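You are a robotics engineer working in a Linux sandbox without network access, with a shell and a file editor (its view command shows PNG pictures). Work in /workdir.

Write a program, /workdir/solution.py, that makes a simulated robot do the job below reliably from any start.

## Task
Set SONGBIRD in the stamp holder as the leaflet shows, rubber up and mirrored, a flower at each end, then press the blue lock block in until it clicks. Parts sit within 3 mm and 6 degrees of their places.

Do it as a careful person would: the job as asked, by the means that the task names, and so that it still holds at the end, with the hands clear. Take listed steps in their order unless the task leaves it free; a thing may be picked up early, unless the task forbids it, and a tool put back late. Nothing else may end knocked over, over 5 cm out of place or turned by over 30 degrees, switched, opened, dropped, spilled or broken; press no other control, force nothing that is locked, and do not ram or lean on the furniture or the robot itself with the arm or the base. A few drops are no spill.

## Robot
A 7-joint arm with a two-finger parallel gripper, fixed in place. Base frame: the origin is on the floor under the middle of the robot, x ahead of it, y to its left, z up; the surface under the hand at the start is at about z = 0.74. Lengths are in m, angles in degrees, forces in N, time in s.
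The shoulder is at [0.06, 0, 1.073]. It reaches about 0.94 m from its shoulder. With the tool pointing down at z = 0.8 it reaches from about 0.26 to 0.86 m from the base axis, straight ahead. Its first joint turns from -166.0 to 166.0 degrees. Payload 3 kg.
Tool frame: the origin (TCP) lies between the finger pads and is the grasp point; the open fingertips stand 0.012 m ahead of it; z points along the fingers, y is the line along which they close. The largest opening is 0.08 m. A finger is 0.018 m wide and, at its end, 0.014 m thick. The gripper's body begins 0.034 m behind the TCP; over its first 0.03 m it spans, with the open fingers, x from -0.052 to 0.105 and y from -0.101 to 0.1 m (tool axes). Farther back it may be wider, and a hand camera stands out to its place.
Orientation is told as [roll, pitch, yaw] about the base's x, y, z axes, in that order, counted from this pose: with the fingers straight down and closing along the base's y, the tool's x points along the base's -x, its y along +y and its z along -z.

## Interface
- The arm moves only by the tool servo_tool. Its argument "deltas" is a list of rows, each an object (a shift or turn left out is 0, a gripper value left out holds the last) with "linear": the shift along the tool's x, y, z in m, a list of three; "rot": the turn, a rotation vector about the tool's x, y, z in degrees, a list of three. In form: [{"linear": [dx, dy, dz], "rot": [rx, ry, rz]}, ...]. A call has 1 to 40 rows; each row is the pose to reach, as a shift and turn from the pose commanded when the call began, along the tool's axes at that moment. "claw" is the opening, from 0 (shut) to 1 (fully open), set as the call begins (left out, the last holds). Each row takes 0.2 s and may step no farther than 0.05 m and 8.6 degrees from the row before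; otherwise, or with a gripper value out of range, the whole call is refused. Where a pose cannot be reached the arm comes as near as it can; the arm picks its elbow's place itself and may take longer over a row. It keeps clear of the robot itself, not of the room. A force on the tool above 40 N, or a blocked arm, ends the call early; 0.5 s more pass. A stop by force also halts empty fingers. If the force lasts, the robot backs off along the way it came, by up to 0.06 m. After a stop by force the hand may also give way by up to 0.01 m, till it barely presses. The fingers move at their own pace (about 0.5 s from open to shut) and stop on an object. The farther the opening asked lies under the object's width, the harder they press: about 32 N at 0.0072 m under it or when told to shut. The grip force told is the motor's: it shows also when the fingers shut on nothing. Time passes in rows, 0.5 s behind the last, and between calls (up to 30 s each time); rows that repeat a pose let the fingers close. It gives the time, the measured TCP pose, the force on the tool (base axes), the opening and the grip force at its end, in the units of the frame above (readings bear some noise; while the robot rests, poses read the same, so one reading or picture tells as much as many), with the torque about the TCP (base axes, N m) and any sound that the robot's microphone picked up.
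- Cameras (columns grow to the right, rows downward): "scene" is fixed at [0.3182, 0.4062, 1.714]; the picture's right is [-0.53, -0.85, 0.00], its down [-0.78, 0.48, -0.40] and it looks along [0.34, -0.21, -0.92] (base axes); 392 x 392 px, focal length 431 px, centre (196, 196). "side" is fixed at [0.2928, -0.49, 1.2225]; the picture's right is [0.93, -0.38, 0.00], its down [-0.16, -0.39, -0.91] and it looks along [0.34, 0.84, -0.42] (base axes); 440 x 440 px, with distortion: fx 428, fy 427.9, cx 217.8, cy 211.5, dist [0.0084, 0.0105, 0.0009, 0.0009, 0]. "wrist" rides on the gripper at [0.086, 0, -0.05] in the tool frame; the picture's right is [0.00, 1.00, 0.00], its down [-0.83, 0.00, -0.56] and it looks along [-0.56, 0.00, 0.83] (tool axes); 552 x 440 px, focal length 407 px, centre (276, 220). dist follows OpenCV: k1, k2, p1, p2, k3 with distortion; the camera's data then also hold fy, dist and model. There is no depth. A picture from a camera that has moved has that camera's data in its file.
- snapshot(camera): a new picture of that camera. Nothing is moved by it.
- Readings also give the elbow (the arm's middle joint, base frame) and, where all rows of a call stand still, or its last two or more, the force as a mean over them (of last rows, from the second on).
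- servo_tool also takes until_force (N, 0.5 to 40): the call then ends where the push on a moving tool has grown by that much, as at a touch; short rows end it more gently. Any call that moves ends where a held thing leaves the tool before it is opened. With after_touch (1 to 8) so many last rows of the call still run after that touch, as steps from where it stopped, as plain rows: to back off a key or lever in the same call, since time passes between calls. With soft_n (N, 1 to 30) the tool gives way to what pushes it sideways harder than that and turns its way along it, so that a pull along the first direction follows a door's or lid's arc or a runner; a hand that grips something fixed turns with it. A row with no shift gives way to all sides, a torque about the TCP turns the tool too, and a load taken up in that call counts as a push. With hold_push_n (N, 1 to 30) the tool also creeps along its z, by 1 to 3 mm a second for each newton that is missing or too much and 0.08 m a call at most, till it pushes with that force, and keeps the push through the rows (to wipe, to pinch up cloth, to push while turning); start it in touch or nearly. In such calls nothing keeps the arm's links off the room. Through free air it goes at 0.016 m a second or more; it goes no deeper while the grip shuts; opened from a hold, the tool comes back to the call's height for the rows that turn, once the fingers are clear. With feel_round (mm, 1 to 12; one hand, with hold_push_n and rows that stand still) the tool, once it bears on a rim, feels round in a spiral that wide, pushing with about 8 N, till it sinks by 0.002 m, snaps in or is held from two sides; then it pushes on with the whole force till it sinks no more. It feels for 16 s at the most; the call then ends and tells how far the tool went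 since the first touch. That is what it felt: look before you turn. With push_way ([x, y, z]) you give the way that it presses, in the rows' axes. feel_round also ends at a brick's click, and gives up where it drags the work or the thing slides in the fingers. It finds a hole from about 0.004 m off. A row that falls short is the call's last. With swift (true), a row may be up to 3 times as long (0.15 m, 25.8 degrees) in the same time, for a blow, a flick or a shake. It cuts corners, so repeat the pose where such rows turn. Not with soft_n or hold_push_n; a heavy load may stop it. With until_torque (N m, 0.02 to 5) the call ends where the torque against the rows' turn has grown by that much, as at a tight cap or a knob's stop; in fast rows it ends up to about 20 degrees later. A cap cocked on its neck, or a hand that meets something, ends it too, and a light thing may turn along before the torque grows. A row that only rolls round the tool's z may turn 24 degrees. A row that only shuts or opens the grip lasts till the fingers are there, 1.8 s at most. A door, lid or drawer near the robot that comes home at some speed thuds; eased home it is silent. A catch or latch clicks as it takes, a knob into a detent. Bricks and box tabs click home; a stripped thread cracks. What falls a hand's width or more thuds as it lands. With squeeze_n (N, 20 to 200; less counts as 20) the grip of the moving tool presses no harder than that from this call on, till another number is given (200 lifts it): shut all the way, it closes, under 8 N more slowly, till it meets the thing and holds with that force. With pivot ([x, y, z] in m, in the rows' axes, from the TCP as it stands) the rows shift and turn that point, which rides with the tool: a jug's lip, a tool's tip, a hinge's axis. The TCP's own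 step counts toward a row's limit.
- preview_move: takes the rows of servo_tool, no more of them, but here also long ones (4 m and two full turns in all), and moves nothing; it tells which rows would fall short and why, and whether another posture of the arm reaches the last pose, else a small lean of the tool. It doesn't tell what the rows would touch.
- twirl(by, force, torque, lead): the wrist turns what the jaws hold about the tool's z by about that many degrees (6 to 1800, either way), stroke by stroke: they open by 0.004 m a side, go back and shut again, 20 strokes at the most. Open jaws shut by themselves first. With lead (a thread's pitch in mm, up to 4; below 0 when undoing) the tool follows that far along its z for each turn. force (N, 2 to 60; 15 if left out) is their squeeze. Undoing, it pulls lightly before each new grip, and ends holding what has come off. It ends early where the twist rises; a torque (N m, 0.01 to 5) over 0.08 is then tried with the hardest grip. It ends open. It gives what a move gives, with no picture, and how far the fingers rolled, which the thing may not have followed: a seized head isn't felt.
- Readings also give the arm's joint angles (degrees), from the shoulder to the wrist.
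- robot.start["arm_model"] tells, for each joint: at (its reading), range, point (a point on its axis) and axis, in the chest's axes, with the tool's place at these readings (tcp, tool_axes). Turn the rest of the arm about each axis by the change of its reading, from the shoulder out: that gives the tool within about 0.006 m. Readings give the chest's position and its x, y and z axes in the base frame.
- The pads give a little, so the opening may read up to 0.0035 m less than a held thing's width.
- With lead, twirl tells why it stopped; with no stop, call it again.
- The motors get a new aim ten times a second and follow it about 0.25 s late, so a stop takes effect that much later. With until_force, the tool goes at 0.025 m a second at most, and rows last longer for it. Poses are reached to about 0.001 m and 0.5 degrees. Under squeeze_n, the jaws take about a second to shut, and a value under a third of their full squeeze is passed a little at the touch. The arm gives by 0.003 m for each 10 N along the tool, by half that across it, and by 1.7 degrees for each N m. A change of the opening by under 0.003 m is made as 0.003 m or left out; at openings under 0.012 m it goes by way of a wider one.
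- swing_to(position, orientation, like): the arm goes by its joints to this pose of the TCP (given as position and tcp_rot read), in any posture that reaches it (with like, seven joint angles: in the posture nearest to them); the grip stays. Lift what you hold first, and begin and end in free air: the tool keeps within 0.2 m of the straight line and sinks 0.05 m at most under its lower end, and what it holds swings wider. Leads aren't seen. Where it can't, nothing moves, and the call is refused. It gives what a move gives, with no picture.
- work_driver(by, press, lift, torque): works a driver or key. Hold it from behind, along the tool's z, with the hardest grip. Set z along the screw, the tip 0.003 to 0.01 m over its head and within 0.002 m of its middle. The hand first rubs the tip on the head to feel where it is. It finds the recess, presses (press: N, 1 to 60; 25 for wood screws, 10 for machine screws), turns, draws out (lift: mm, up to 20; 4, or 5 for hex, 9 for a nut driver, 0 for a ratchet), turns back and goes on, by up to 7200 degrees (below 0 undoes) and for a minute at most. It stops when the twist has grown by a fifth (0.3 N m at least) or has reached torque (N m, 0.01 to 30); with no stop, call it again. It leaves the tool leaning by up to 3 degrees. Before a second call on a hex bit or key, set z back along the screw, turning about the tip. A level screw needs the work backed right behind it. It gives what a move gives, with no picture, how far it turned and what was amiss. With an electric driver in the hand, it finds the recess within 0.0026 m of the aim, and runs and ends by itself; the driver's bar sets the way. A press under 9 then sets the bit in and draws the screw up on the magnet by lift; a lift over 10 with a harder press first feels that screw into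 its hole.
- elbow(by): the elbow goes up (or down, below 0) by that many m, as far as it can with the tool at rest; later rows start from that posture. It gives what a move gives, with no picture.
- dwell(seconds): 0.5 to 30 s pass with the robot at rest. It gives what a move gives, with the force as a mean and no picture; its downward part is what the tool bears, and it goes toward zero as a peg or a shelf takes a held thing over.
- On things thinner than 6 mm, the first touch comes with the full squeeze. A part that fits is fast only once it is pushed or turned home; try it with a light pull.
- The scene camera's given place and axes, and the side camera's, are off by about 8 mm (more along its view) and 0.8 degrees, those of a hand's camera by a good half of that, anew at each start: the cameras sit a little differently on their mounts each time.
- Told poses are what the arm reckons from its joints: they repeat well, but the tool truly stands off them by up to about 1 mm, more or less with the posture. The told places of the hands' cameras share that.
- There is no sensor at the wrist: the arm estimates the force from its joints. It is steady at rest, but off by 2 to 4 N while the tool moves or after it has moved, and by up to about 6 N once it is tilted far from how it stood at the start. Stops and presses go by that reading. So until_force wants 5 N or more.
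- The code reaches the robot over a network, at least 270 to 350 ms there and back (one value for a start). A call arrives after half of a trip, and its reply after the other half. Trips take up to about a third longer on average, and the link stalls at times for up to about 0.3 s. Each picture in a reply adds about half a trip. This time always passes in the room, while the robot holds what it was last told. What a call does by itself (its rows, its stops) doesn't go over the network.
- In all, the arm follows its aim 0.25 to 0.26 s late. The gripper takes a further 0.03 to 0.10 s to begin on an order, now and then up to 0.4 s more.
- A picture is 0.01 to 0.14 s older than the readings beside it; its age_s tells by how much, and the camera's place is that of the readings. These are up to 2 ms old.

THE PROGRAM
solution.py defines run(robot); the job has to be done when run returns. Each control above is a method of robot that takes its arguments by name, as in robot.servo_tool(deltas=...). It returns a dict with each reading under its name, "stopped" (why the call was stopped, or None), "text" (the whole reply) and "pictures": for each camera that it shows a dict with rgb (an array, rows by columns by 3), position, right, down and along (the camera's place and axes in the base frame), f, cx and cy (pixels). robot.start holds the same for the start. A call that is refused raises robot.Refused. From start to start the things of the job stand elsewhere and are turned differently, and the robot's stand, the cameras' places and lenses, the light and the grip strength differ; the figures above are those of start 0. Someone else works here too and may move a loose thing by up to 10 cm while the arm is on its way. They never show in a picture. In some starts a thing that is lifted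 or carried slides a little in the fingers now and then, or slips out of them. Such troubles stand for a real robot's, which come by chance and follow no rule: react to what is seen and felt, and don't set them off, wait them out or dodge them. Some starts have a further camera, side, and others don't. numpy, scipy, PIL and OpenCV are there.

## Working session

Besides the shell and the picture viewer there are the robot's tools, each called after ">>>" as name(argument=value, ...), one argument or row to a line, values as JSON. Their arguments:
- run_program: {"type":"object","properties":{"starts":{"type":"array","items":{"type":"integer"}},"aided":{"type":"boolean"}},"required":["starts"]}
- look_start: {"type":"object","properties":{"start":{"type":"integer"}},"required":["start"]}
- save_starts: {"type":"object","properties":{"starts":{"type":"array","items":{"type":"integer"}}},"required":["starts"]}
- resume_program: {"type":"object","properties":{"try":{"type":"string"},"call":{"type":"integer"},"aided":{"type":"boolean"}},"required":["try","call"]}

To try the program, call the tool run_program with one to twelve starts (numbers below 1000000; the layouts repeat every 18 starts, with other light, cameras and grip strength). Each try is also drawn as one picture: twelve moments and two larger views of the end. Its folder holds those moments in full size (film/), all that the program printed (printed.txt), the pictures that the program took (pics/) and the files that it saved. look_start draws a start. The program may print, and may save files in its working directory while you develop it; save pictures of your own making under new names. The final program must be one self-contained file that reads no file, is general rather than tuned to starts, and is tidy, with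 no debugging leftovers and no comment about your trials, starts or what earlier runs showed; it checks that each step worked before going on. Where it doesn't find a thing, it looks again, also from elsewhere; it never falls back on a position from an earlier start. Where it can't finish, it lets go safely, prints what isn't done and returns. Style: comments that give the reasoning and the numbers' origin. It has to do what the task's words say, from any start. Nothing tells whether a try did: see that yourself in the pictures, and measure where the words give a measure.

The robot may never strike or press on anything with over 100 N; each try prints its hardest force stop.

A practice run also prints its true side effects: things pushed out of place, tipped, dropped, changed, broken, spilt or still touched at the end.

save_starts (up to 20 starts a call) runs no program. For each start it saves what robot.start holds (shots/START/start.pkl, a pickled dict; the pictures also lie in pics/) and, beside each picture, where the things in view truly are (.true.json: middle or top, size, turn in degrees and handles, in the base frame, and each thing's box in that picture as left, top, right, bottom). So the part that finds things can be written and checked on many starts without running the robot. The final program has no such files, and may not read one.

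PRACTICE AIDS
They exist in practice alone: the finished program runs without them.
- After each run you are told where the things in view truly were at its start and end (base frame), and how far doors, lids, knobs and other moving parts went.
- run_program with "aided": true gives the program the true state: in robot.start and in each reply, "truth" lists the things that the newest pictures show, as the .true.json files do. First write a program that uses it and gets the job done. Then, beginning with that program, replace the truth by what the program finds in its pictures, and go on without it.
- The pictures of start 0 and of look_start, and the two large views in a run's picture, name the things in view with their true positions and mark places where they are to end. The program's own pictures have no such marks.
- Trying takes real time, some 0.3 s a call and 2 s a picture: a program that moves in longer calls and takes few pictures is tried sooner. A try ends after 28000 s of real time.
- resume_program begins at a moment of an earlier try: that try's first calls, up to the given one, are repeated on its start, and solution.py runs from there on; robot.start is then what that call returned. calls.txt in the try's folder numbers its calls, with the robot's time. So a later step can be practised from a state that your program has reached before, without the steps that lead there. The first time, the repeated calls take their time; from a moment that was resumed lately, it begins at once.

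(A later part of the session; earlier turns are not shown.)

View /workdir/v/m.png

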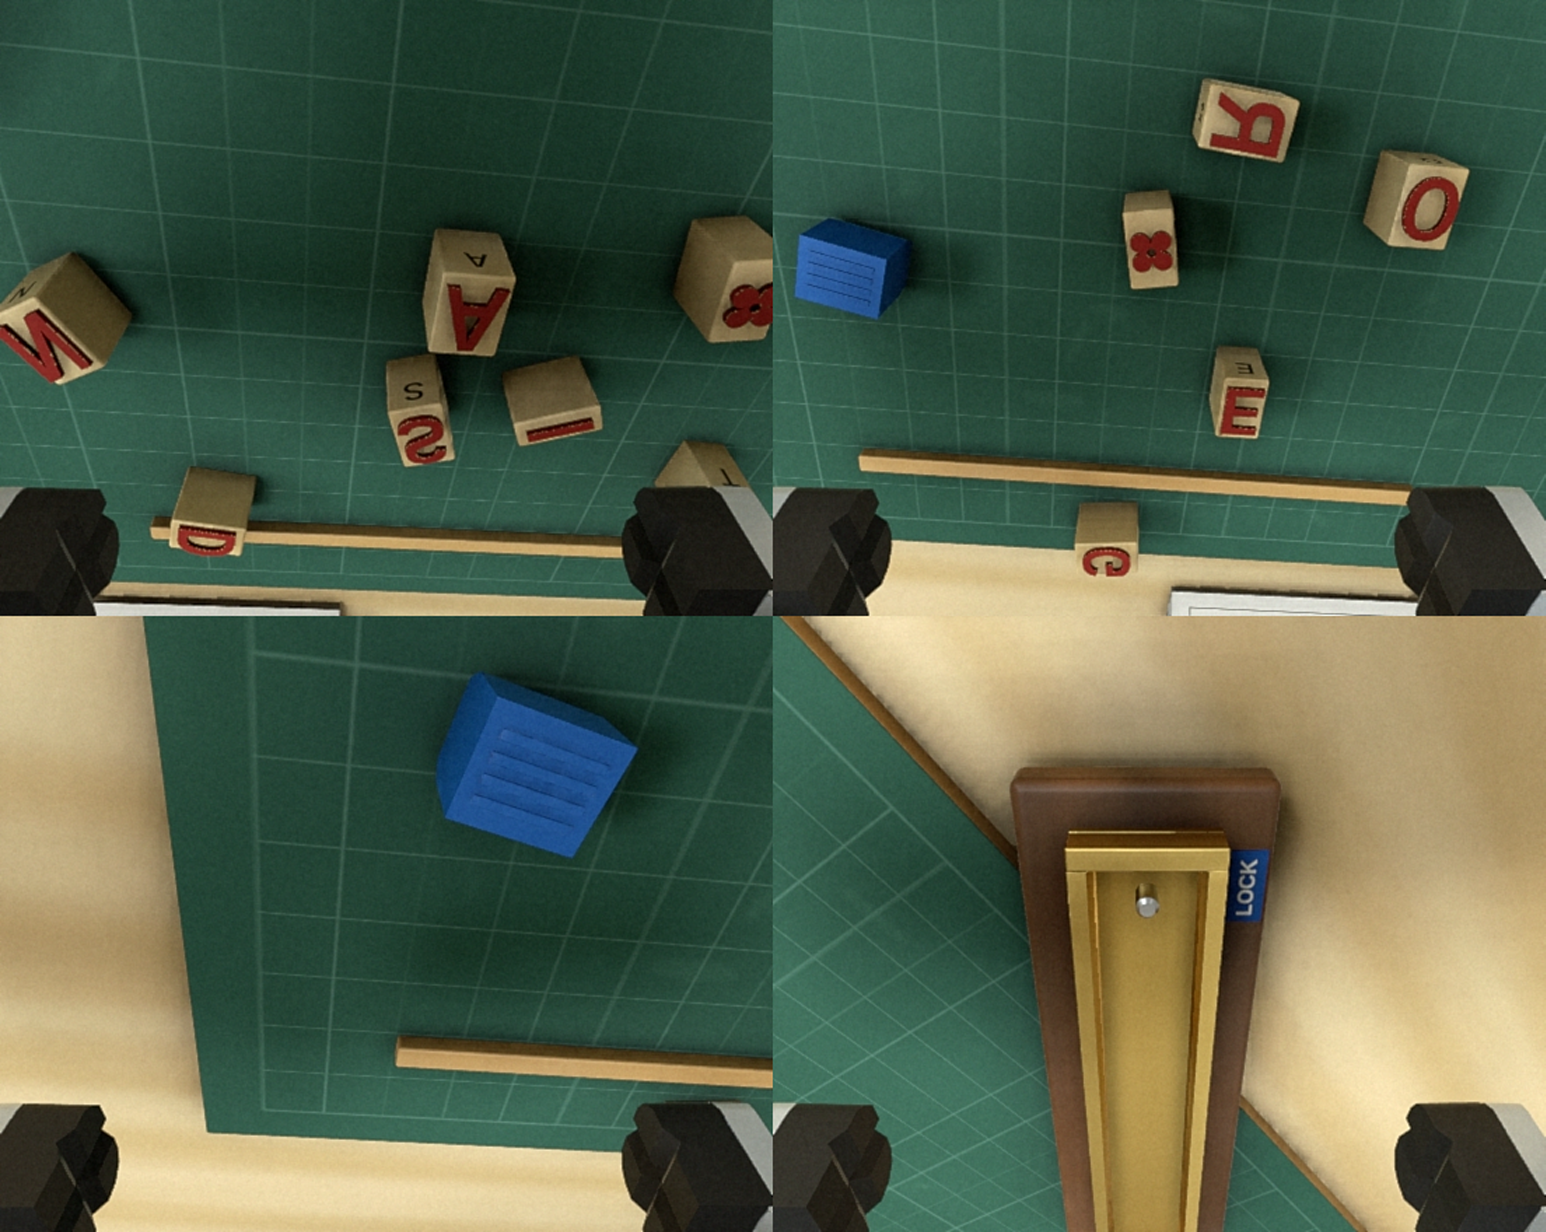

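View /workdir/runs/003_start0/film.png

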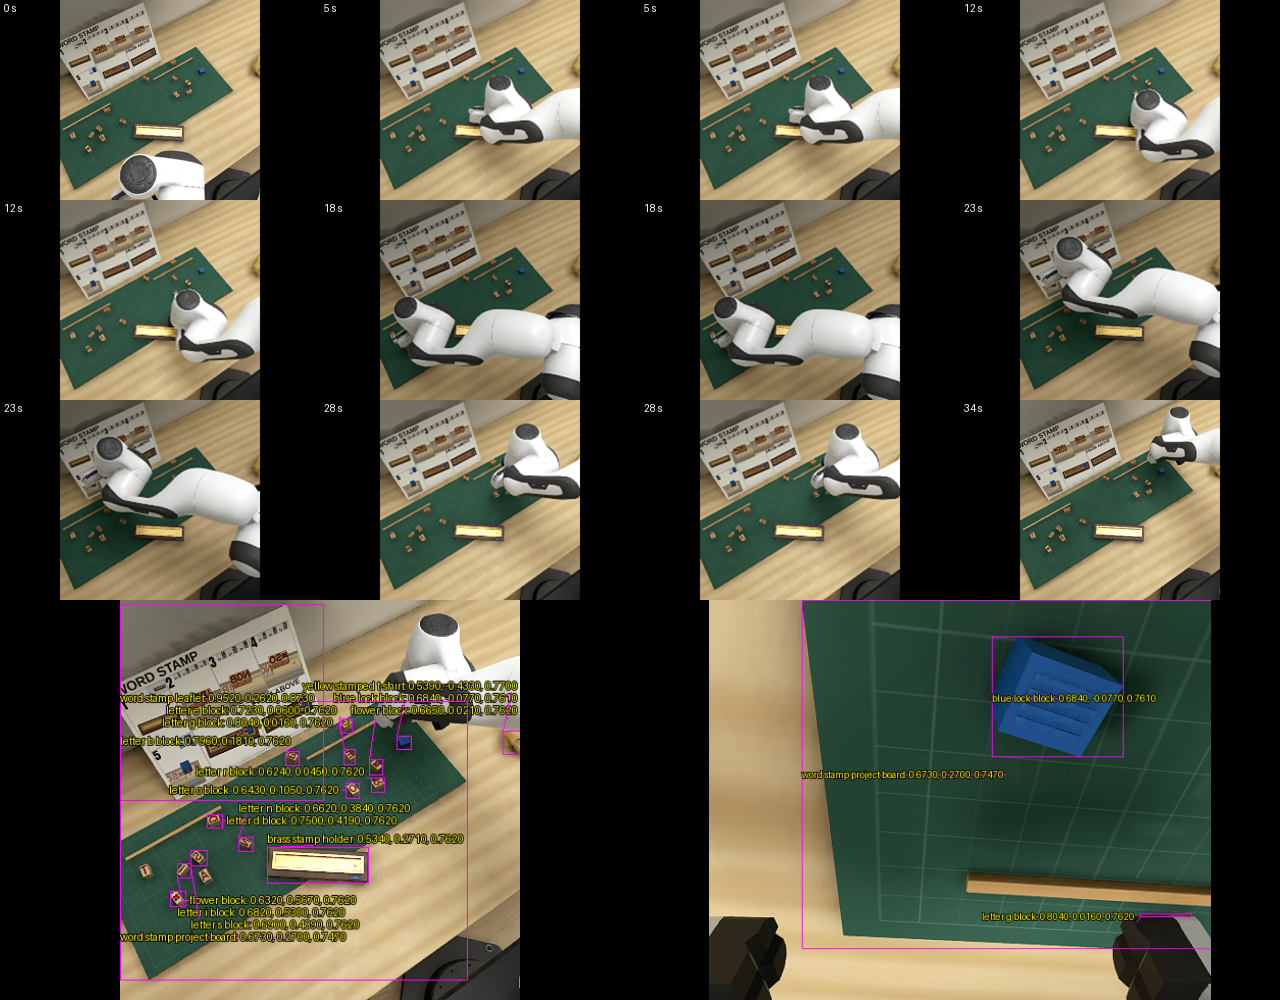

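>>> run_program(
  starts=[15,10,16],
  aided=true,
)

```text
start 15: the program ran to its end; ended at 101 s after 58 calls; force stops 0; side effects: none; picture: runs/004_start15/film.png
truly, at the start (base frame, m): brass stamp holder middle [0.666, 0.125, 0.763], turned 179.0 degrees; flower block middle [0.693, 0.355, 0.762], turned -93.0 degrees; letter d block middle [0.751, 0.201, 0.762], turned -101.0 degrees; letter r block middle [0.687, -0.17, 0.762], turned -107.0 degrees; letter i block middle [0.807, 0.318, 0.762], turned -14.0 degrees; letter b block middle [0.781, -0.042, 0.762], turned -165.0 degrees; letter g block middle [0.733, -0.192, 0.762], turned -10.0 degrees; letter n block middle [0.684, 0.189, 0.762], turned 57.0 degrees; letter o block middle [0.693, -0.095, 0.762], turned -89.0 degrees; letter s block middle [0.773, 0.28, 0.762], turned -94.0 degrees; flower block middle [0.693, -0.215, 0.762], turned -88.0 degrees; blue lock block middle [0.796, -0.247, 0.761], turned -179.0 degrees
truly, at the end (base frame, m): brass stamp holder middle [0.666, 0.125, 0.763], turned 179.0 degrees; flower block middle [0.693, 0.355, 0.762], turned -93.0 degrees; letter d block middle [0.751, 0.201, 0.762], turned -101.0 degrees; letter r block middle [0.687, -0.17, 0.762], turned -107.0 degrees; letter i block middle [0.807, 0.318, 0.762], turned -14.0 degrees; letter b block middle [0.781, -0.042, 0.762], turned -165.0 degrees; letter g block middle [0.733, -0.192, 0.762], turned -10.0 degrees; letter n block middle [0.684, 0.189, 0.762], turned 57.0 degrees; letter o block middle [0.693, -0.095, 0.762], turned -89.0 degrees; letter s block middle [0.773, 0.28, 0.762], turned -94.0 degrees; flower block middle [0.693, -0.215, 0.762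], turned -88.0 degrees; blue lock block middle [0.796, -0.247, 0.761], turned -179.0 degrees; letter a block middle [0.693, 0.295, 0.762], turned -90.0 degrees; letter t block middle [0.773, 0.4, 0.762], turned -94.0 degrees; word stamp project board middle [0.723, 0.07, 0.747], turned -90.0 degrees; word stamp leaflet middle [0.996, 0.101, 0.873], turned -91.0 degrees
 F [0.05, 1.58, 0.2] w 0.08 0.0  
go [0.7464 0.146  0.8384] [-0. 15. 89.] err [-0.6  0.2 -0.1] [-0.1  0.  -0.1] t 32.9 F [0.56, 0.44, 0.14] w 0.08 0.1  
go [0.5864 0.1488 0.8384] [-0. 15. 89.] err [ 0.3 -0.5  0.6] [0.1 0.1 0.1] t 35.5 F [0.6, 1.24, 0.3] w 0.08 0.1  
go [0.5867 0.1483 0.899 ] [ 0.1 14.9 89.1] err [-0.7 -0.3 -0.1] [0. 0. 0.] t 37.2 F [0.3, -0.1, -0.5] w 0.08 0.1  
go [0.6313 0.1256 0.8852] [  0.  30. 179.] err [ 1.2  0.5 -0.2] [-0.1  0.1  0.3] t 40.8 F [-2.3, 0.93, -0.28] w 0.08 0.0  
go [0.7037 0.1243 0.9039] [  0.   0. 179.] err [-0.4 -0.5 -0.1] [ 0.3 -0.2 -0.1] t 43.5 F [-0.38, 2.06, -0.28] w 0.08 0.0  
go [0.7236 0.124  0.8384] [  0.  15. 179.] err [-0.2  0.5  0. ] [-0.2  0.   0. ] t 45.6 F [-0.44, 1.16, 0.28] w 0.08 0.1  
go [0.5636 0.1268 0.8384] [  0.  15. 179.] err [ 0.2 -0.3  0.4] [-0.2  0.  -0.1] t 48.2 F [-0.33, 0.83, -0.2] w 0.08 0.1  
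go [0.5638 0.1265 0.8988] [  0.2  15.  179. ] err [-0.3 -0.2 -0.4] [0. 0. 0.] t 49.9 F [-1.5, 1.4, -0.9] w 0.08 0.0  
go [0.5  0.15 0.95] [ 0.  0. 90.] err [ 0.6 -0.1  0.9] [ 0.2 -0.  -0.2] t 53.2 F [-0.3, 1.5, -0.1] w 0.08 0.1  
go [ 0.7975 -0.2475  0.849 ] [  0.    0.  -18.6] err [ 1.1  1.1 -0.3] [0.1 0.1 0.4] t 57.3 F [0.57, 0.93, -0.18] w 0.08 0.0  
go [ 0.6566 -0.2026  0.8383] [  0.   30.  161.2] err [0.1 0.5 0.4] [ 0.   0.  -0.1] t 63.6 F [-0.75, 0.96, -0.35] w 0.08 0.0  
go [ 0.6961 -0.1815  0.8383] [  0.   30.  164.1] err [ 0.1 -0.1 -0.7] [-0.1  0.  -0.1] t 65.7 F [-1.54, 1.26, -0.3] w 0.08 0.0  
go [ 0.6499 -0.1599  0.8383] [  0.   30.  164.8] err [-0.5 -0.5  0.4] [-0.1 -0.2 -0. ] t 67.9 F [-0.89, 1.48, -0.08] w 0.08 0.0  
go [ 0.655  -0.0893  0.8383] [  0.   30.  171.5] err [ 0.1  0.3 -0.2] [0.  0.1 0.1] t 70.0 F [-0.11, 1.01, -0.45] w 0.08 0.1  
go [ 0.7954 -0.0428  0.8476] [-0.  10.  -3.3] err [ 0.3  0.2 -0.5] [-0.2  0.   0.2] t 76.3 F [-1.18, 1.01, 0.59] w 0.08 0.1  
go [0.6472 0.1779 0.8383] [   0.    30.  -163.1] err [ 0.6 -0.1  0.8] [ 0.2 -0.  -0.2] t 83.3 F [-1.17, 1.1, -0.17] w 0.08 0.1  
go [0.7649 0.205  0.8476] [-0.  10.  16.2] err [-0.2  0.2 -0.3] [-0.3  0.2  0.1] t 89.6 F [-0.24, -0.14, 0.35] w 0.08 0.0  
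go [0.7745 0.2806 0.849 ] [ 0.   0.  21.4] err [-0.   0.4  0.4] [ 0.1 -0.1 -0. ] t 91.8 F [0.39, 0.66, -0.29] w 0.08 0.0  
go [0.7966 0.3136 0.8482] [  0.  -10.   23.1] err [ 0.1 -0.3 -0.2] [ 0.1 -0.2 -0.1] t 94.0 F [-0.08, 1.49, 0.08] w 0.08 0.0  
go [0.6595 0.3362 0.8383] [   0.    30.  -150.7] err [0.  0.2 0.4] [-0.2  0.1 -0.1] t 100.5 F [-0.43, 2.38, -1.03] w 0.08 0.1

start 10: the program ran to its end; ended at 92 s after 54 calls; force stops 0; side effects: none; picture: runs/004_start10/film.png
truly, at the start (base frame, m): brass stamp holder middle [0.536, 0.122, 0.763], turned -107.0 degrees; flower block middle [0.621, 0.428, 0.762], turned 10.0 degrees; letter d block middle [0.751, 0.255, 0.762], turned -85.0 degrees; letter r block middle [0.676, -0.108, 0.762], turned 3.0 degrees; letter i block middle [0.695, 0.407, 0.762], turned -150.0 degrees; letter b block middle [0.71, 0.04, 0.762], turned -26.0 degrees; letter g block middle [0.759, -0.151, 0.762], turned -152.0 degrees; letter n block middle [0.667, 0.235, 0.762], turned -153.0 degrees; letter o block middle [0.637, -0.071, 0.762], turned -170.0 degrees; letter s block middle [0.811, 0.301, 0.762], turned 4.0 degrees; flower block middle [0.622, -0.157, 0.762], turned 40.0 degrees; blue lock block middle [0.745, -0.201, 0.761], turned 44.0 degrees; letter a block middle [0.643, 0.345, 0.762], turned -90.0 degrees
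truly, at the end (base frame, m): brass stamp holder middle [0.536, 0.122, 0.763], turned -107.0 degrees; flower block middle [0.621, 0.428, 0.762], turned 10.0 degrees; letter d block middle [0.751, 0.255, 0.762], turned -85.0 degrees; letter r block middle [0.676, -0.108, 0.762], turned 3.0 degrees; letter i block middle [0.695, 0.407, 0.762], turned -150.0 degrees; letter b block middle [0.71, 0.04, 0.762], turned -26.0 degrees; letter g block middle [0.759, -0.151, 0.762], turned -152.0 degrees; letter n block middle [0.667, 0.235, 0.762], turned -153.0 degrees; letter o block middle [0.637, -0.071, 0.762], turned -170.0 degrees; letter s block middle [0.811, 0.301, 0.762], turned 4.0 degrees; flower block middle [0.622, -0.157, 0.762], turned 40.0 degrees; blue lock block middle [0.745, -0.201, 0.761], turned 44.0 degrees; letter a block middle [0.643, 0.345, 0.762], turned -90.0 degrees; letter t block middle [0.723, 0.45, 0.762], turned -94.0 degrees; word stamp project board middle [0.673, 0.12, 0.747], turned -90.0 degrees; word stamp leaflet middle [0.945, 0.129, 0.873], turned -89.0 degrees
 [0.5192 0.0669 0.8384] [ 0. 15. 73.] err [-0.5 -0.3 -0.1] [ 0.  -0.  -0.4] t 25.2 F [0.99, 0.72, -0.58] w 0.08 0.1  
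go [0.5187 0.0666 0.8983] [ 0.  15.  72.6] err [-0.6 -0.1  0.9] [0. 0. 0.] t 26.8 F [0.3, -0.1, -2.3] w 0.08 0.0  
go [0.5028 0.1322 0.8852] [  0.  30. 163.] err [ 0.5  0.1 -0.3] [-0.3  0.2  0.1] t 30.4 F [-0.21, -0.83, -1.43] w 0.08 0.1  
go [0.5721 0.111  0.9039] [  0.   0. 163.] err [-0.5  0.7  0.2] [ 0.1 -0.2  0.1] t 33.0 F [0.29, -0.08, -0.93] w 0.08 0.1  
go [0.538  0.205  0.8384] [  0.  15. 163.] err [ 0.2 -0.3 -0.3] [-0.1  0.  -0. ] t 35.2 F [0.34, 0.42, -0.61] w 0.08 0.0  
go [0.4912 0.052  0.8384] [  0.  15. 163.] err [-0.3  0.2 -0.8] [-0.1  0.  -0. ] t 37.6 F [1.09, 0.11, -1.04] w 0.08 0.1  
go [0.4909 0.0522 0.8976] [1.00e-01 1.50e+01 1.63e+02] err [-0.5 -0.3  0.4] [ 0.2 -0.1  0.1] t 39.3 F [0.8, 0.7, -2.2] w 0.08 0.1  
go [0.5  0.15 0.95] [ 0.  0. 90.] err [ 1.1  0.3 -0.3] [-0.2  0.1 -0. ] t 42.1 F [2.4, 0.0, -0.5] w 0.08 0.0  
go [ 0.7589 -0.2051  0.8476] [  0.   10.  -16.4] err [-0.6 -0.8 -0.7] [ 0.2 -0.2 -0.1] t 46.1 F [1.11, 1.04, -0.44] w 0.08 0.0  
go [ 0.585  -0.1467  0.8383] [  0.   30.  164.4] err [-0.4  0.8  0.3] [-0.2  0.   0.1] t 52.3 F [1.19, 0.12, -1.25] w 0.08 0.0  
go [ 0.7731 -0.1541  0.8476] [  0.   10.  -12.2] err [ 0.8 -0.4 -0.4] [-0.  -0.  -0.2] t 58.6 F [0.29, 2.08, -0.48] w 0.08 0.1  
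go [ 0.6382 -0.1014  0.8383] [  0.   30.  170.1] err [-0.7 -0.5  0.6] [ 0.2 -0.3 -0. ] t 64.8 F [0.47, 0.03, -0.55] w 0.08 0.1  
go [ 0.5989 -0.0663  0.8383] [  0.  30. 173.] err [ 0.1 -0.4  0.7] [0.  0.4 0.2] t 67.0 F [0.29, -1.2, -0.27] w 0.08 0.2  
go [0.6717 0.0376 0.8383] [   0.    30.  -176.5] err [ 0.3  0.3 -0.4] [-0.1 -0.2 -0.1] t 69.4 F [-0.11, 0.1, -1.03] w 0.08 0.1  
go [0.6312 0.2211 0.8383] [   0.    30.  -158.8] err [-0.7 -0.   0.4] [0.1 0.2 0. ] t 72.0 F [0.16, -0.05, -1.13] w 0.08 0.0  
go [0.7646 0.26   0.8476] [ 0.  10.  20.3] err [ 0.2  0.1 -0.3] [-0.1 -0.  -0.1] t 78.4 F [-0.34, 0.45, -1.28] w 0.08 0.1  
go [0.8006 0.2968 0.8482] [  0.  -10.   21.8] err [0.2 0.1 0. ] [ 0.  -0.1 -0.1] t 80.6 F [0.58, 0.35, -1.37] w 0.08 0.0  
go [0.6099 0.3254 0.8383] [   0.    30.  -149.4] err [-0.3 -0.5  0.3] [ 0.  -0.   0.3] t 87.2 F [1.13, -0.04, -0.17] w 0.08 0.0  
go [0.6627 0.3863 0.8383] [   0.    30.  -147.3] err [ 0.4 -0.7  0.3] [-0.1  0.2 -0.2] t 89.5 F [0.99, 0.42, -0.44] w 0.08 0.1  
go [0.5905 0.4047 0.8383] [   0.    30.  -142.7] err [-0.1  0.4 -1. ] [ 0.3 -0.1  0.1] t 91.5 F [0.03, 0.19, 0.22] w 0.08 0.0

start 16: the program ran to its end; ended at 77 s after 52 calls; force stops 0; side effects: none; picture: runs/004_start16/film.png
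truly, at the start (base frame, m): brass stamp holder middle [0.541, 0.244, 0.763], turned -111.0 degrees; flower block middle [0.656, 0.5, 0.762], turned 127.0 degrees; letter d block middle [0.769, 0.306, 0.762], turned -3.0 degrees; letter r block middle [0.636, -0.012, 0.762], turned -103.0 degrees; letter i block middle [0.785, 0.463, 0.762], turned 157.0 degrees; letter b block middle [0.663, 0.043, 0.762], turned 107.0 degrees; letter g block middle [0.676, -0.059, 0.762], turned -91.0 degrees; letter n block middle [0.656, 0.398, 0.762], turned 88.0 degrees; letter o block middle [0.647, 0.128, 0.762], turned -24.0 degrees; letter s block middle [0.711, 0.412, 0.762], turned -5.0 degrees; flower block middle [0.63, -0.081, 0.762], turned -97.0 degrees; blue lock block middle [0.707, -0.131, 0.761], turned -161.0 degrees; letter a block middle [0.62, 0.439, 0.762], turned -93.0 degrees
truly, at the end (base frame, m): brass stamp holder middle [0.541, 0.244, 0.763], turned -111.0 degrees; flower block middle [0.656, 0.5, 0.762], turned 127.0 degrees; letter d block middle [0.769, 0.306, 0.762], turned -3.0 degrees; letter r block middle [0.636, -0.012, 0.762], turned -103.0 degrees; letter i block middle [0.785, 0.463, 0.762], turned 157.0 degrees; letter b block middle [0.663, 0.043, 0.762], turned 107.0 degrees; letter g block middle [0.676, -0.059, 0.762], turned -91.0 degrees; letter n block middle [0.656, 0.398, 0.762], turned 88.0 degrees; letter o block middle [0.647, 0.128, 0.762], turned -24.0 degrees; letter s block middle [0.711, 0.412, 0.762], turned -5.0 degrees; flower block middle [0.63, -0.081, 0.762], turned -97.0 degrees; blue lock block middle [0.707, -0.131, 0.761], turned -161.0 degrees; letter a block middle [0.62, 0.439, 0.762], turned -93.0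 degrees; letter t block middle [0.705, 0.54, 0.762], turned -97.0 degrees; word stamp project board middle [0.639, 0.213, 0.747], turned -93.0 degrees; word stamp leaflet middle [0.939, 0.264, 0.873], turned -86.0 degrees
2 0.8384] [ 0. 15. 69.] err [ 0.3  0.4 -0.7] [0. 0. 0.] t 24.8 F [-0.44, 1.83, -0.67] w 0.08 0.1  
go [0.5206 0.1906 0.8977] [ 0. 15. 69.] err [-0.1 -0.5 -0.2] [ 0.1 -0.  -0. ] t 26.4 F [-1.0, 1.5, -2.3] w 0.08 0.1  
go [0.5086 0.2564 0.8852] [  0.  30. 159.] err [ 0.   0.7 -0.2] [-0.1  0.2  0. ] t 30.0 F [0.11, -0.56, -1.14] w 0.08 0.0  
go [0.5762 0.2305 0.9039] [  0.   0. 159.] err [ 0.5 -0.4  0.3] [ 0.2 -0.3  0. ] t 32.6 F [-1.08, 0.98, -1.12] w 0.08 0.1  
go [0.5488 0.3267 0.8384] [  0.  15. 159.] err [-0.4 -0.2 -0.1] [ 0.1  0.3 -0.1] t 35.1 F [0.54, -0.81, -0.24] w 0.08 0.1  
go [0.4914 0.1773 0.8384] [  0.  15. 159.] err [-0.   0.3  0.2] [-0.1  0.3  0. ] t 37.6 F [0.04, -0.01, -0.7] w 0.08 0.0  
go [0.4914 0.1776 0.8986] [  0.2  14.8 159.1] err [-0.7 -0.4 -0. ] [ 0.1 -0.1  0. ] t 39.3 F [0.9, 0.4, -0.2] w 0.08 0.0  
go [0.4907 0.1772 0.9586] [1.000e-01 1.490e+01 1.591e+02] err [-0.3  0.3 -0.1] [-0.   0.  -0.1] t 40.5 F [1.0, 0.4, -0.9] w 0.08 0.0  
go [0.5  0.15 0.95] [ 0.  0. 90.] err [ 1.5 -0.2  0.1] [ 0.2 -0.1 -0.1] t 43.1 F [-0.4, 0.0, -2.1] w 0.08 0.1  
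go [ 0.6693 -0.1234  0.8383] [  0.   30.  168.6] err [-0.   0.1  2.4] [-0.1 -0.1  0.3] t 46.5 F [1.19, 0.13, -1.2] w 0.08 0.0  
go [ 0.592  -0.0756  0.8383] [  0.   30.  171.9] err [ 0.7 -0.  -0.3] [-0.4 -0.1  0.1] t 48.8 F [-0.2, 0.02, -1.02] w 0.08 0.1  
go [ 0.6378 -0.0553  0.8383] [  0.   30.  174.5] err [-0.4  0.4  0.2] [ 0.1  0.2 -0.3] t 50.9 F [-0.4, 0.04, -2.66] w 0.08 0.1  
go [ 0.5976 -0.0112  0.8383] [  0.   30.  178.8] err [ 0.4 -0.4 -0.2] [ 0.2 -0.1 -0. ] t 53.0 F [0.62, -1.17, -1.69] w 0.08 0.1  
go [0.6247 0.0403 0.8383] [   0.    30.  -175.9] err [ 0.1  0.1 -0.3] [ 0.1 -0.1 -0. ] t 55.0 F [-0.23, -0.23, -1.14] w 0.08 0.1  
go [0.6095 0.1198 0.8383] [   0.    30.  -167.7] err [-1.  -0.1 -0.4] [-0.3  0.   0. ] t 57.3 F [1.39, -0.49, -1.32] w 0.08 0.0  
go [0.7705 0.3066 0.849 ] [ 0.   0.  23.3] err [-0.1  0.3 -0.2] [-0.2  0.1  0.1] t 63.5 F [-0.52, 0.66, -0.89] w 0.08 0.0  
go [0.6241 0.3767 0.8383] [   0.    30.  -146.3] err [ 0.3 -0.3  0.4] [ 0.2 -0.2  0.1] t 70.2 F [-0.54, -0.63, -1.23] w 0.08 0.0  
go [0.6785 0.3915 0.8383] [   0.    30.  -147.7] err [ 0.3  0.4 -0.6] [0.4 0.1 0.1] t 72.2 F [-0.26, -2.05, -1.08] w 0.08 0.0  
go [0.5898 0.4153 0.8383] [   0.    30.  -141.9] err [-0.3 -0.1  0.3] [-0.5  0.  -0.2] t 74.5 F [-0.26, -0.63, -1.82] w 0.08 0.1  
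go [0.6266 0.4753 0.8383] [   0.   30. -140.] err [-0.2  0.3  0.2] [ 0.1 -0.2 -0.1] t 76.7 F [1.05, -0.84, -1.58] w 0.08 0.1
```

```bash
cd /workdir; python3 -c "
import pickle,cv2,numpy as np
L=pickle.load(open('runs/004_start15/log.pkl','rb'))
print([l['name'] for l in L])
D={l['name']:l for l in L}
g=lambda n:D[n]['pic']['rgb'][:340,40:512,::-1]
cv2.imwrite('v/m.png',cv2.resize(np.vstack([np.hstack([g('E2_-1'),g('E2_1')]),np.hstack([g('E3_-1'),g('E3_1')])]),None,fx=1.6,fy=1.6,interpolation=cv2.INTER_CUBIC))
for n in ('E2_1','E3_1'):
    p=D[n]['pic']; R=D[n]['R']; print(R.T@(p['position']-D[n]['p']),R.T@p['right'],R.T@p['down'],R.T@p['along'])
"
```

```text
['H0_30', 'E0_-1', 'E0_1', 'H1_30', 'H1_0', 'E1_-1', 'E1_1', 'H2_30', 'H2_0', 'E2_-1', 'E2_1', 'H3_30', 'H3_0', 'E3_-1', 'E3_1', 'blue lock block', 'flower block', 'letter g block', 'letter r block', 'letter o block', 'letter b block', 'letter n block', 'letter d block', 'letter s block', 'letter i block', 'flower block']
[ 0.08622199  0.0001817  -0.05021779] [ 5.14659703e-04  1.00003180e+00 -1.32553865e-03] [-8.27717032e-01 -2.91181934e-04 -5.60997443e-01] [-0.56100808  0.00142795  0.82778337]
[ 0.08582161 -0.00014483 -0.05019901] [ 9.31710826e-04  9.99969122e-01 -1.33266661e-03] [-8.26401845e-01  3.98933459e-05 -5.63078138e-01] [-0.56305238  0.00167467  0.82644216]
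```

View /workdir/v/m.png

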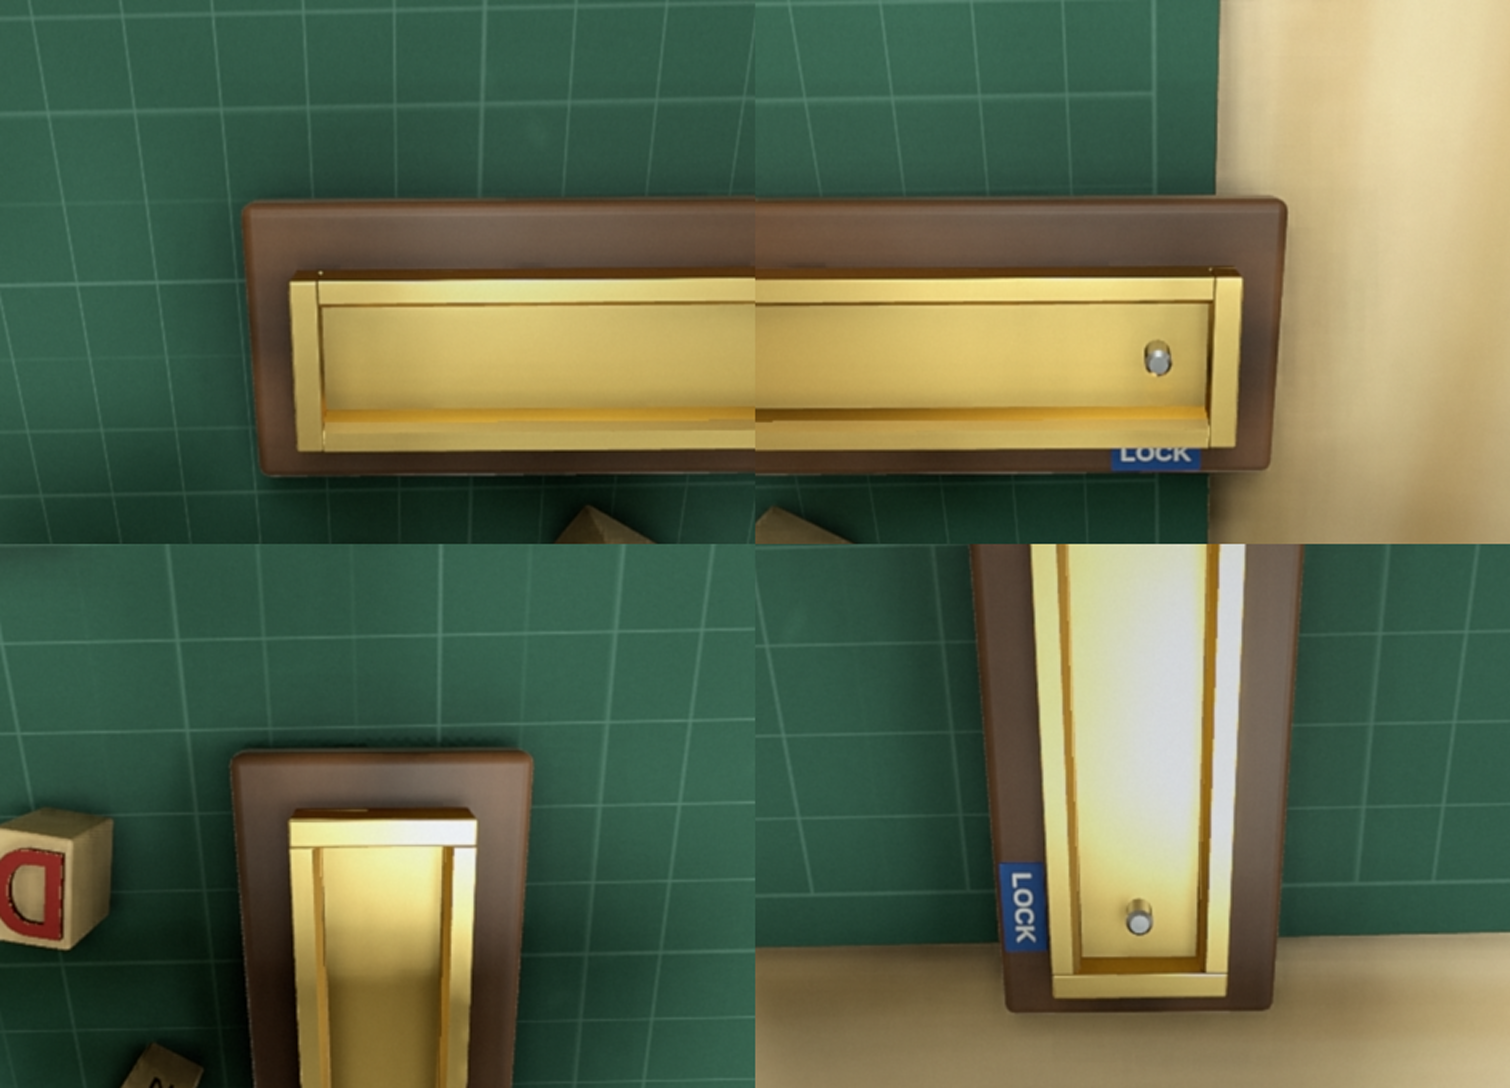

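```bash
cd /workdir; cat > dev/geo.py <<'EOF'
import numpy as np, cv2, pickle
from scipy.spatial.transform import Rotation as Rot
from scipy.optimize import least_squares
from scipy.ndimage import map_coordinates, gaussian_filter1d
def rv(v): return Rot.from_rotvec(v).as_matrix()
def Rz(a): return Rot.from_euler('z',a,degrees=True).as_matrix()
class V:
    def __init__(s,pic):
        s.img=pic['rgb'].astype(np.float32); s.C=np.array(pic['position'])
        A=np.array([pic['right'],pic['down'],pic['along']]).T
        u,_,vt=np.linalg.svd(A); s.A=u@vt; s.f=pic['f']; s.c=np.array([pic['cx'],pic['cy']])-0.5
        s.m=np.zeros(6); s.j=np.zeros(6)
    def cam(s,m=None,j=None):
        m=s.m if m is None else m; j=s.j if j is None else j
        return s.C+s.A@m[:3]+j[:3], rv(j[3:])@s.A@rv(m[3:])
    def proj(s,P,m=None,j=None):
        C,A=s.cam(m,j); q=(P-C)@A
        return q[...,:2]/q[...,2:]*s.f+s.c
    def rect(s,o,ex,ey,xs,ys):
        P=o+xs[None,:,None]*ex+ys[:,None,None]*ey
        uv=s.proj(P).astype(np.float32)
        return cv2.remap(s.img,uv[...,0],uv[...,1],cv2.INTER_CUBIC,borderValue=(0,0,0)), (uv[...,0]>2)&(uv[...,0]<549)&(uv[...,1]>2)&(uv[...,1]<335)
def rim_pts(L,W,n=30,m=8):
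    a=np.linspace(-.47,.47,n); b=np.linspace(-.4,.4,m); P=[];N=[]
    for s in(-1,1):
        P+=[(x*L,s*W/2,0) for x in a]; N+=[(0,s,0)]*n
        P+=[(s*L/2,y*W,0) for y in b]; N+=[(s,0,0)]*m
    return np.array(P),np.array(N,float)
def search(v,F,P,N,Tn,rng):
    uv=v.proj(P); t=v.proj(P+1e-4*Tn)-uv; t/=np.linalg.norm(t,axis=1)[:,None]
    n=np.c_[t[:,1],-t[:,0]]; n*=np.sign(np.sum(n*(v.proj(P+1e-4*N)-uv),1))[:,None]
    s=np.arange(-rng,rng+.01,.25)
    prof=0
    for k in(-1.5,-.5,.5,1.5):
        q=uv[:,None]+s[None,:,None]*n[:,None]+k*t[:,None]
        prof=prof+map_coordinates(F,[q[...,1],q[...,0]],order=1,mode='nearest')/4
    g=-gaussian_filter1d(prof,2.5,order=1,axis=1)*4
    i=np.clip(g.argmax(1),1,len(s)-2); r=np.arange(len(P))
    a,b,c=g[r,i-1],g[r,i],g[r,i+1]
    d=s[i]+.25*np.clip(.5*(a-c)/np.minimum(a-2*b+c,-1e-6),-1,1)
    ok=(b>8)&(uv[:,0]>4)&(uv[:,0]<547)&(uv[:,1]>4)&(uv[:,1]<325)
    return uv+d[:,None]*n,n,ok
EOF
cat > dev/meas1.py <<'EOF'
from geo import *
out={}
for st in (15,10,16):
    L=pickle.load(open(f'../runs/004_start{st}/log.pkl','rb'))
    h=[t for t in L[0]['truth'] if 'holder' in t['name']][0]
    vs=[V(l['pic']) for l in L if l['name'][0] in 'HE']
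    for v in vs: v.F=(v.img[...,0]+v.img[...,1])/2
    n=len(vs)
    x=np.r_[h['centre'][:2],0.777,0,0,0, np.zeros(6), .208,.041, np.zeros(6*n)]
    R0=Rz(h['yaw'])
    def pts(x):
        P,N=rim_pts(x[12],x[13]); R=R0@rv(x[3:6]); return P@R.T+x[:3],N@R.T,np.cross([0,0,1],N)@R.T
    for rng in (30,20,12,6,3,3):
        P,N,T=pts(x); M=[]
        for k,v in enumerate(vs):
            v.m=x[6:12]; v.j=x[14+6*k:20+6*k]; M.append(search(v,v.F,P,N,T,rng))
        def res(x):
            P,_,_=pts(x); r=[]
            for k,v in enumerate(vs):
                q,nn,ok=M[k]; e=np.sum((v.proj(P,x[6:12],x[14+6*k:20+6*k])-q)*nn,1)[ok]
                sc=rng/8; r.append(e/np.sqrt(np.sqrt(1+(e/sc)**2))/0.5)
            J=x[14:].reshape(-1,6)/np.r_[[.0003]*3,[.001]*3]
            return np.r_[np.concatenate(r),J.ravel(),x[6:12]/np.r_[[.005]*3,[.01]*3]]
        x=least_squares(res,x,x_scale=1e-3,max_nfev=8).x
    np.set_printoptions(precision=2,suppress=True,linewidth=150)
    print(st,h['centre'],h['yaw'],'pose',x[:3]*1e3,np.degrees(x[3:6]),'mount',x[6:9]*1e3,np.degrees(x[9:12]),'dims',x[12:14]*1e3)
    J=x[14:].reshape(-1,6); print(' jit',J[:,:3].std(0)*1e3,np.degrees(J[:,3:].std(0)),'res',np.median(abs(res(x)[:500]))*.5)
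    for k,v in enumerate(vs): v.m=x[6:12]; v.j=x[14+6*k:20+6*k]
    out[st]=(vs,x[:3],R0@rv(x[3:6]),x[6:12])
pickle.dump(out,open('meas1.pkl','wb'))
EOF
cd dev; time python3 meas1.py
```

```text
15 [0.666, 0.125, 0.763] 179.0 pose [664.99 125.13 775.94] [-0.12 -0.16  0.35] mount [-2.24 -0.03  0.8 ] [0.72 0.13 0.07] dims [200.65  39.22]
 jit [0.11 0.12 0.16] [0.01 0.01 0.01] res 0.08850911600127453
10 [0.536, 0.122, 0.763] -107.0 pose [536.62 121.45 776.89] [ 0.04  0.13 -0.18] mount [-1.98 -0.11 -4.14] [ 0.03  0.17 -0.28] dims [200.89  39.24]
 jit [0.17 0.13 0.16] [0.02 0.01 0.01] res 0.09184656218195328
16 [0.541, 0.244, 0.763] -111.0 pose [541.07 244.08 775.99] [-0.04  0.02 -0.  ] mount [-4.25  7.07 -7.96] [-0.06  0.71  0.22] dims [200.63  39.21]
 jit [0.13 0.15 0.18] [0.02 0.01 0.02] res 0.08525556703954543
real	0m9.234s
user	0m14.576s
sys	0m0.577s
```

```bash
cd /workdir/dev; cat > meas2.py <<'EOF'
from geo import *
from scipy.signal import find_peaks
out=pickle.load(open('meas1.pkl','rb'))
np.set_printoptions(precision=2,suppress=True,linewidth=170)
for st in (15,16):
  vs,o,R,m=out[st]
  for k,v in enumerate(vs):
    C=R.T@(v.cam()[0]-o)
    if C[2]>0.16: continue
    # across
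    x0=np.clip(C[0]*0+ (R.T@(v.cam()[0]+v.cam()[1][:,2]*0.14-o))[0],-0.07,0.07)
    ys=np.arange(-.042,.042,.0001); xs=x0+np.arange(-.008,.008,.0005)
    im,ok=v.rect(o,R[:,0],R[:,1],xs,ys); p=im.mean(1); g=np.linalg.norm(gaussian_filter1d(p,2,order=1,axis=0),axis=1)
    pk=find_peaks(g,height=1.0,prominence=.5)[0]
    print(st,k,'C',C*1e3,'\n   y:',ys[pk]*1e3)
    s=np.sign(x0); xs=s*np.arange(.07,.125,.0001); ys=np.arange(-.0008,.0008,.0002)+0.007
    im,ok=v.rect(o,R[:,0],R[:,1],xs,ys); p=im.mean(0); g=np.linalg.norm(gaussian_filter1d(p,2,order=1,axis=0),axis=1)
    pk=find_peaks(g,height=1.5,prominence=.8)[0]
    print('   x:',xs[pk]*1e3)
vs,o,R,m=out[15]
ims=[]
for k in (2,6,10,14):
    v=vs[k]; print(k,R.T@(v.cam()[0]-o)*1e3)
    im,_=v.rect(o,R[:,0],R[:,1],np.arange(.06,.12,.0001),np.arange(.03,-.04,-.0001))
    im=im.clip(0,255).astype(np.uint8)[...,::-1].copy()
    for i in range(0,600,50): cv2.line(im,(i,0),(i,12),(255,255,255))
    for i in range(0,700,50): cv2.line(im,(0,i),(12,i),(255,255,255))
    ims.append(im)
cv2.imwrite('../v/m.png',np.vstack([np.hstack(ims[:2]),np.hstack(ims[2:])]))
EOF
python3 meas2.py
```

```text
15 1 C [-79.01 -46.76 132.23] 
   y: [-36.1 -35.3 -32.9 -23.7 -22.  -19.6 -18.6 -14.9 -14.    0.8   5.9   9.3  11.4  15.   15.9  19.6  23.8  25.   26.   36.6  37.6]
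   x: [ -93.4  -94.8 -100.3 -107.2 -108.7 -109.3 -110.4 -111.1]
15 2 C [ 82.28 -48.09 131.92] 
   y: [-37.1 -36.3 -35.5 -33.3 -30.8 -30.  -26.8 -24.2 -22.2 -19.6 -14.9 -14.   -0.9   7.5   9.2  12.4  15.   15.8  18.7  19.6  23.8  24.7  25.4  26.   37.6  38.7]
   x: [ 90.6  93.5  94.7  99.3 100.3 107.4 109.1]
15 5 C [-32.46   1.42 132.65] 
   y: [-38.  -37.1 -30.5 -29.8 -19.7 -15.  -12.4  10.8  12.6  13.3  14.1  14.9  15.8  19.6  29.9  30.9]
   x: [ -90.4  -92.4  -94.6  -95.2 -100.3 -104.6 -118.5 -119.4]
15 6 C [126.93   2.4  132.59] 
   y: [-36.3 -35.4 -30.3 -29.5 -19.6 -14.9 -13.  -12.2 -10.1  10.2  13.2  14.9  18.7  19.6  28.   29.8  31. ]
   x: [ 94.2  94.8 100.3 101.9 102.8 111.7 113.8 116.3]
15 9 C [-81.9   47.9  133.05] 
   y: [-29.7 -28.8 -25.9 -25.2 -24.3 -19.6 -15.  -12.4  -9.2  13.2  14.   14.8  15.7  18.7  19.6  22.   32.7  34.4  35.7  36.3]
   x: [ -93.7  -94.7 -100.3 -107.6 -109.1 -110.6 -111.3]
15 10 C [ 77.19  47.68 133.15] 
   y: [-28.4 -27.5 -26.  -22.9 -21.9 -19.6 -15.  -11.8  -9.3  -5.7  14.   14.8  18.9  19.6  20.4  22.   32.6  33.3  34.4  35.6  36.3  37.7]
   x: [ 91.7  93.4  94.7  95.5 100.2 107.1 108.7 109.4 112.4]
15 13 C [-127.82   -2.11  132.81] 
   y: [-38.4 -37.5 -30.9 -30.2 -20.6 -19.7 -14.9 -13.3 -12.7 -10.4  10.7  12.4  13.2  14.   14.9  15.8  19.6  27.7  29.4  30.5]
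   x: [ -76.7  -94.5  -95.1 -100.2 -102.8 -104.3 -111.7 -113.4 -114.1 -114.9 -116.3 -118.8 -119.4]
15 14 C [ 31.88  -2.46 132.99] 
   y: [-37.1 -36.3 -31.  -29.7 -27.  -26.1 -24.  -23.1 -19.6 -15.8 -14.9 -12.7  10.8  12.4  13.3  14.8  19.6  29.5  30.5]
   x: [ 88.7  90.4  94.6  95.3 100.3 104. ]
16 2 C [-75.62 -45.44 142.73] 
   y: [-39.5 -35.9 -35.1 -34.2 -25.8 -23.5 -21.6 -19.6 -17.1 -16.2 -14.7 -13.8 -11.5   7.6   9.7  12.4  19.5  24.   26.7]
   x: [ -87.9  -90.3  -92.9  -94.   -94.7  -99.4 -100.3 -104.5 -108.  -108.9 -115.4 -116.9 -117.8 -119.3]
16 3 C [ 84.29 -44.78 142.65] 
   y: [-41.6 -37.  -35.8 -34.9 -33.2 -30.3 -29.4 -26.2 -21.6 -20.5 -19.7 -18.7 -14.7 -13.8 -13.    7.4   9.8  12.5  15.1  19.7  20.7  25.8  26.7]
   x: [ 82.   87.4  90.6  94.   96.9  99.3 100.3 105.5 108.5 109.6 119.5 120.9]
16 6 C [-34.88   3.42 143.51] 
   y: [-30.6 -28.6 -19.6 -15.8 -14.8 -12.4 -10.5  11.2  12.9  14.9  15.9  19.6  29.6  31.3]
   x: [ -86.6  -88.9  -90.7  -92.7  -94.3  -95.3  -98.4 -100.3 -103.6 -105.3 -107.7 -108.7]
16 7 C [124.37   4.43 142.07] 
   y: [-32.7 -30.3 -28.9 -19.6 -15.7 -14.8 -13.2 -12.3 -10.   10.9  13.   14.9  15.9  19.6  29.3  31.4]
   x: [ 73.8  93.3  94.1  94.8  99.1 100.3 102.3 104.3 109.1 110.5 112.5 114.2 116.3]
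16 10 C [-83.73  44.39 142.74] 
   y: [-26.8 -26.  -25.  -19.6 -15.9 -14.8 -13.9 -12.5 -10.8  -9.7  -5.6  13.9  14.8  19.6  21.7  24.1  33.1  35.3  37.5  39.2]
   x: [ -93.8  -94.6 -100.2 -102.6 -108.  -109.1 -109.9 -113.6 -114.6]
16 11 C [ 75.37  44.31 143.18] 
   y: [-31.1 -28.9 -26.2 -23.5 -22.4 -19.6 -15.9 -14.9 -12.6 -11.6 -10.7  -9.7  -7.8  13.9  14.8  19.6  21.6  23.1  33.   35.2  35.9  39.7]
   x: [ 91.5  93.3  94.7 100.3 107.8 108.8]
2 [ 82.28 -48.09 131.92]
6 [126.93   2.4  132.59]
10 [ 77.19  47.68 133.15]
14 [ 31.88  -2.46 132.99]
```

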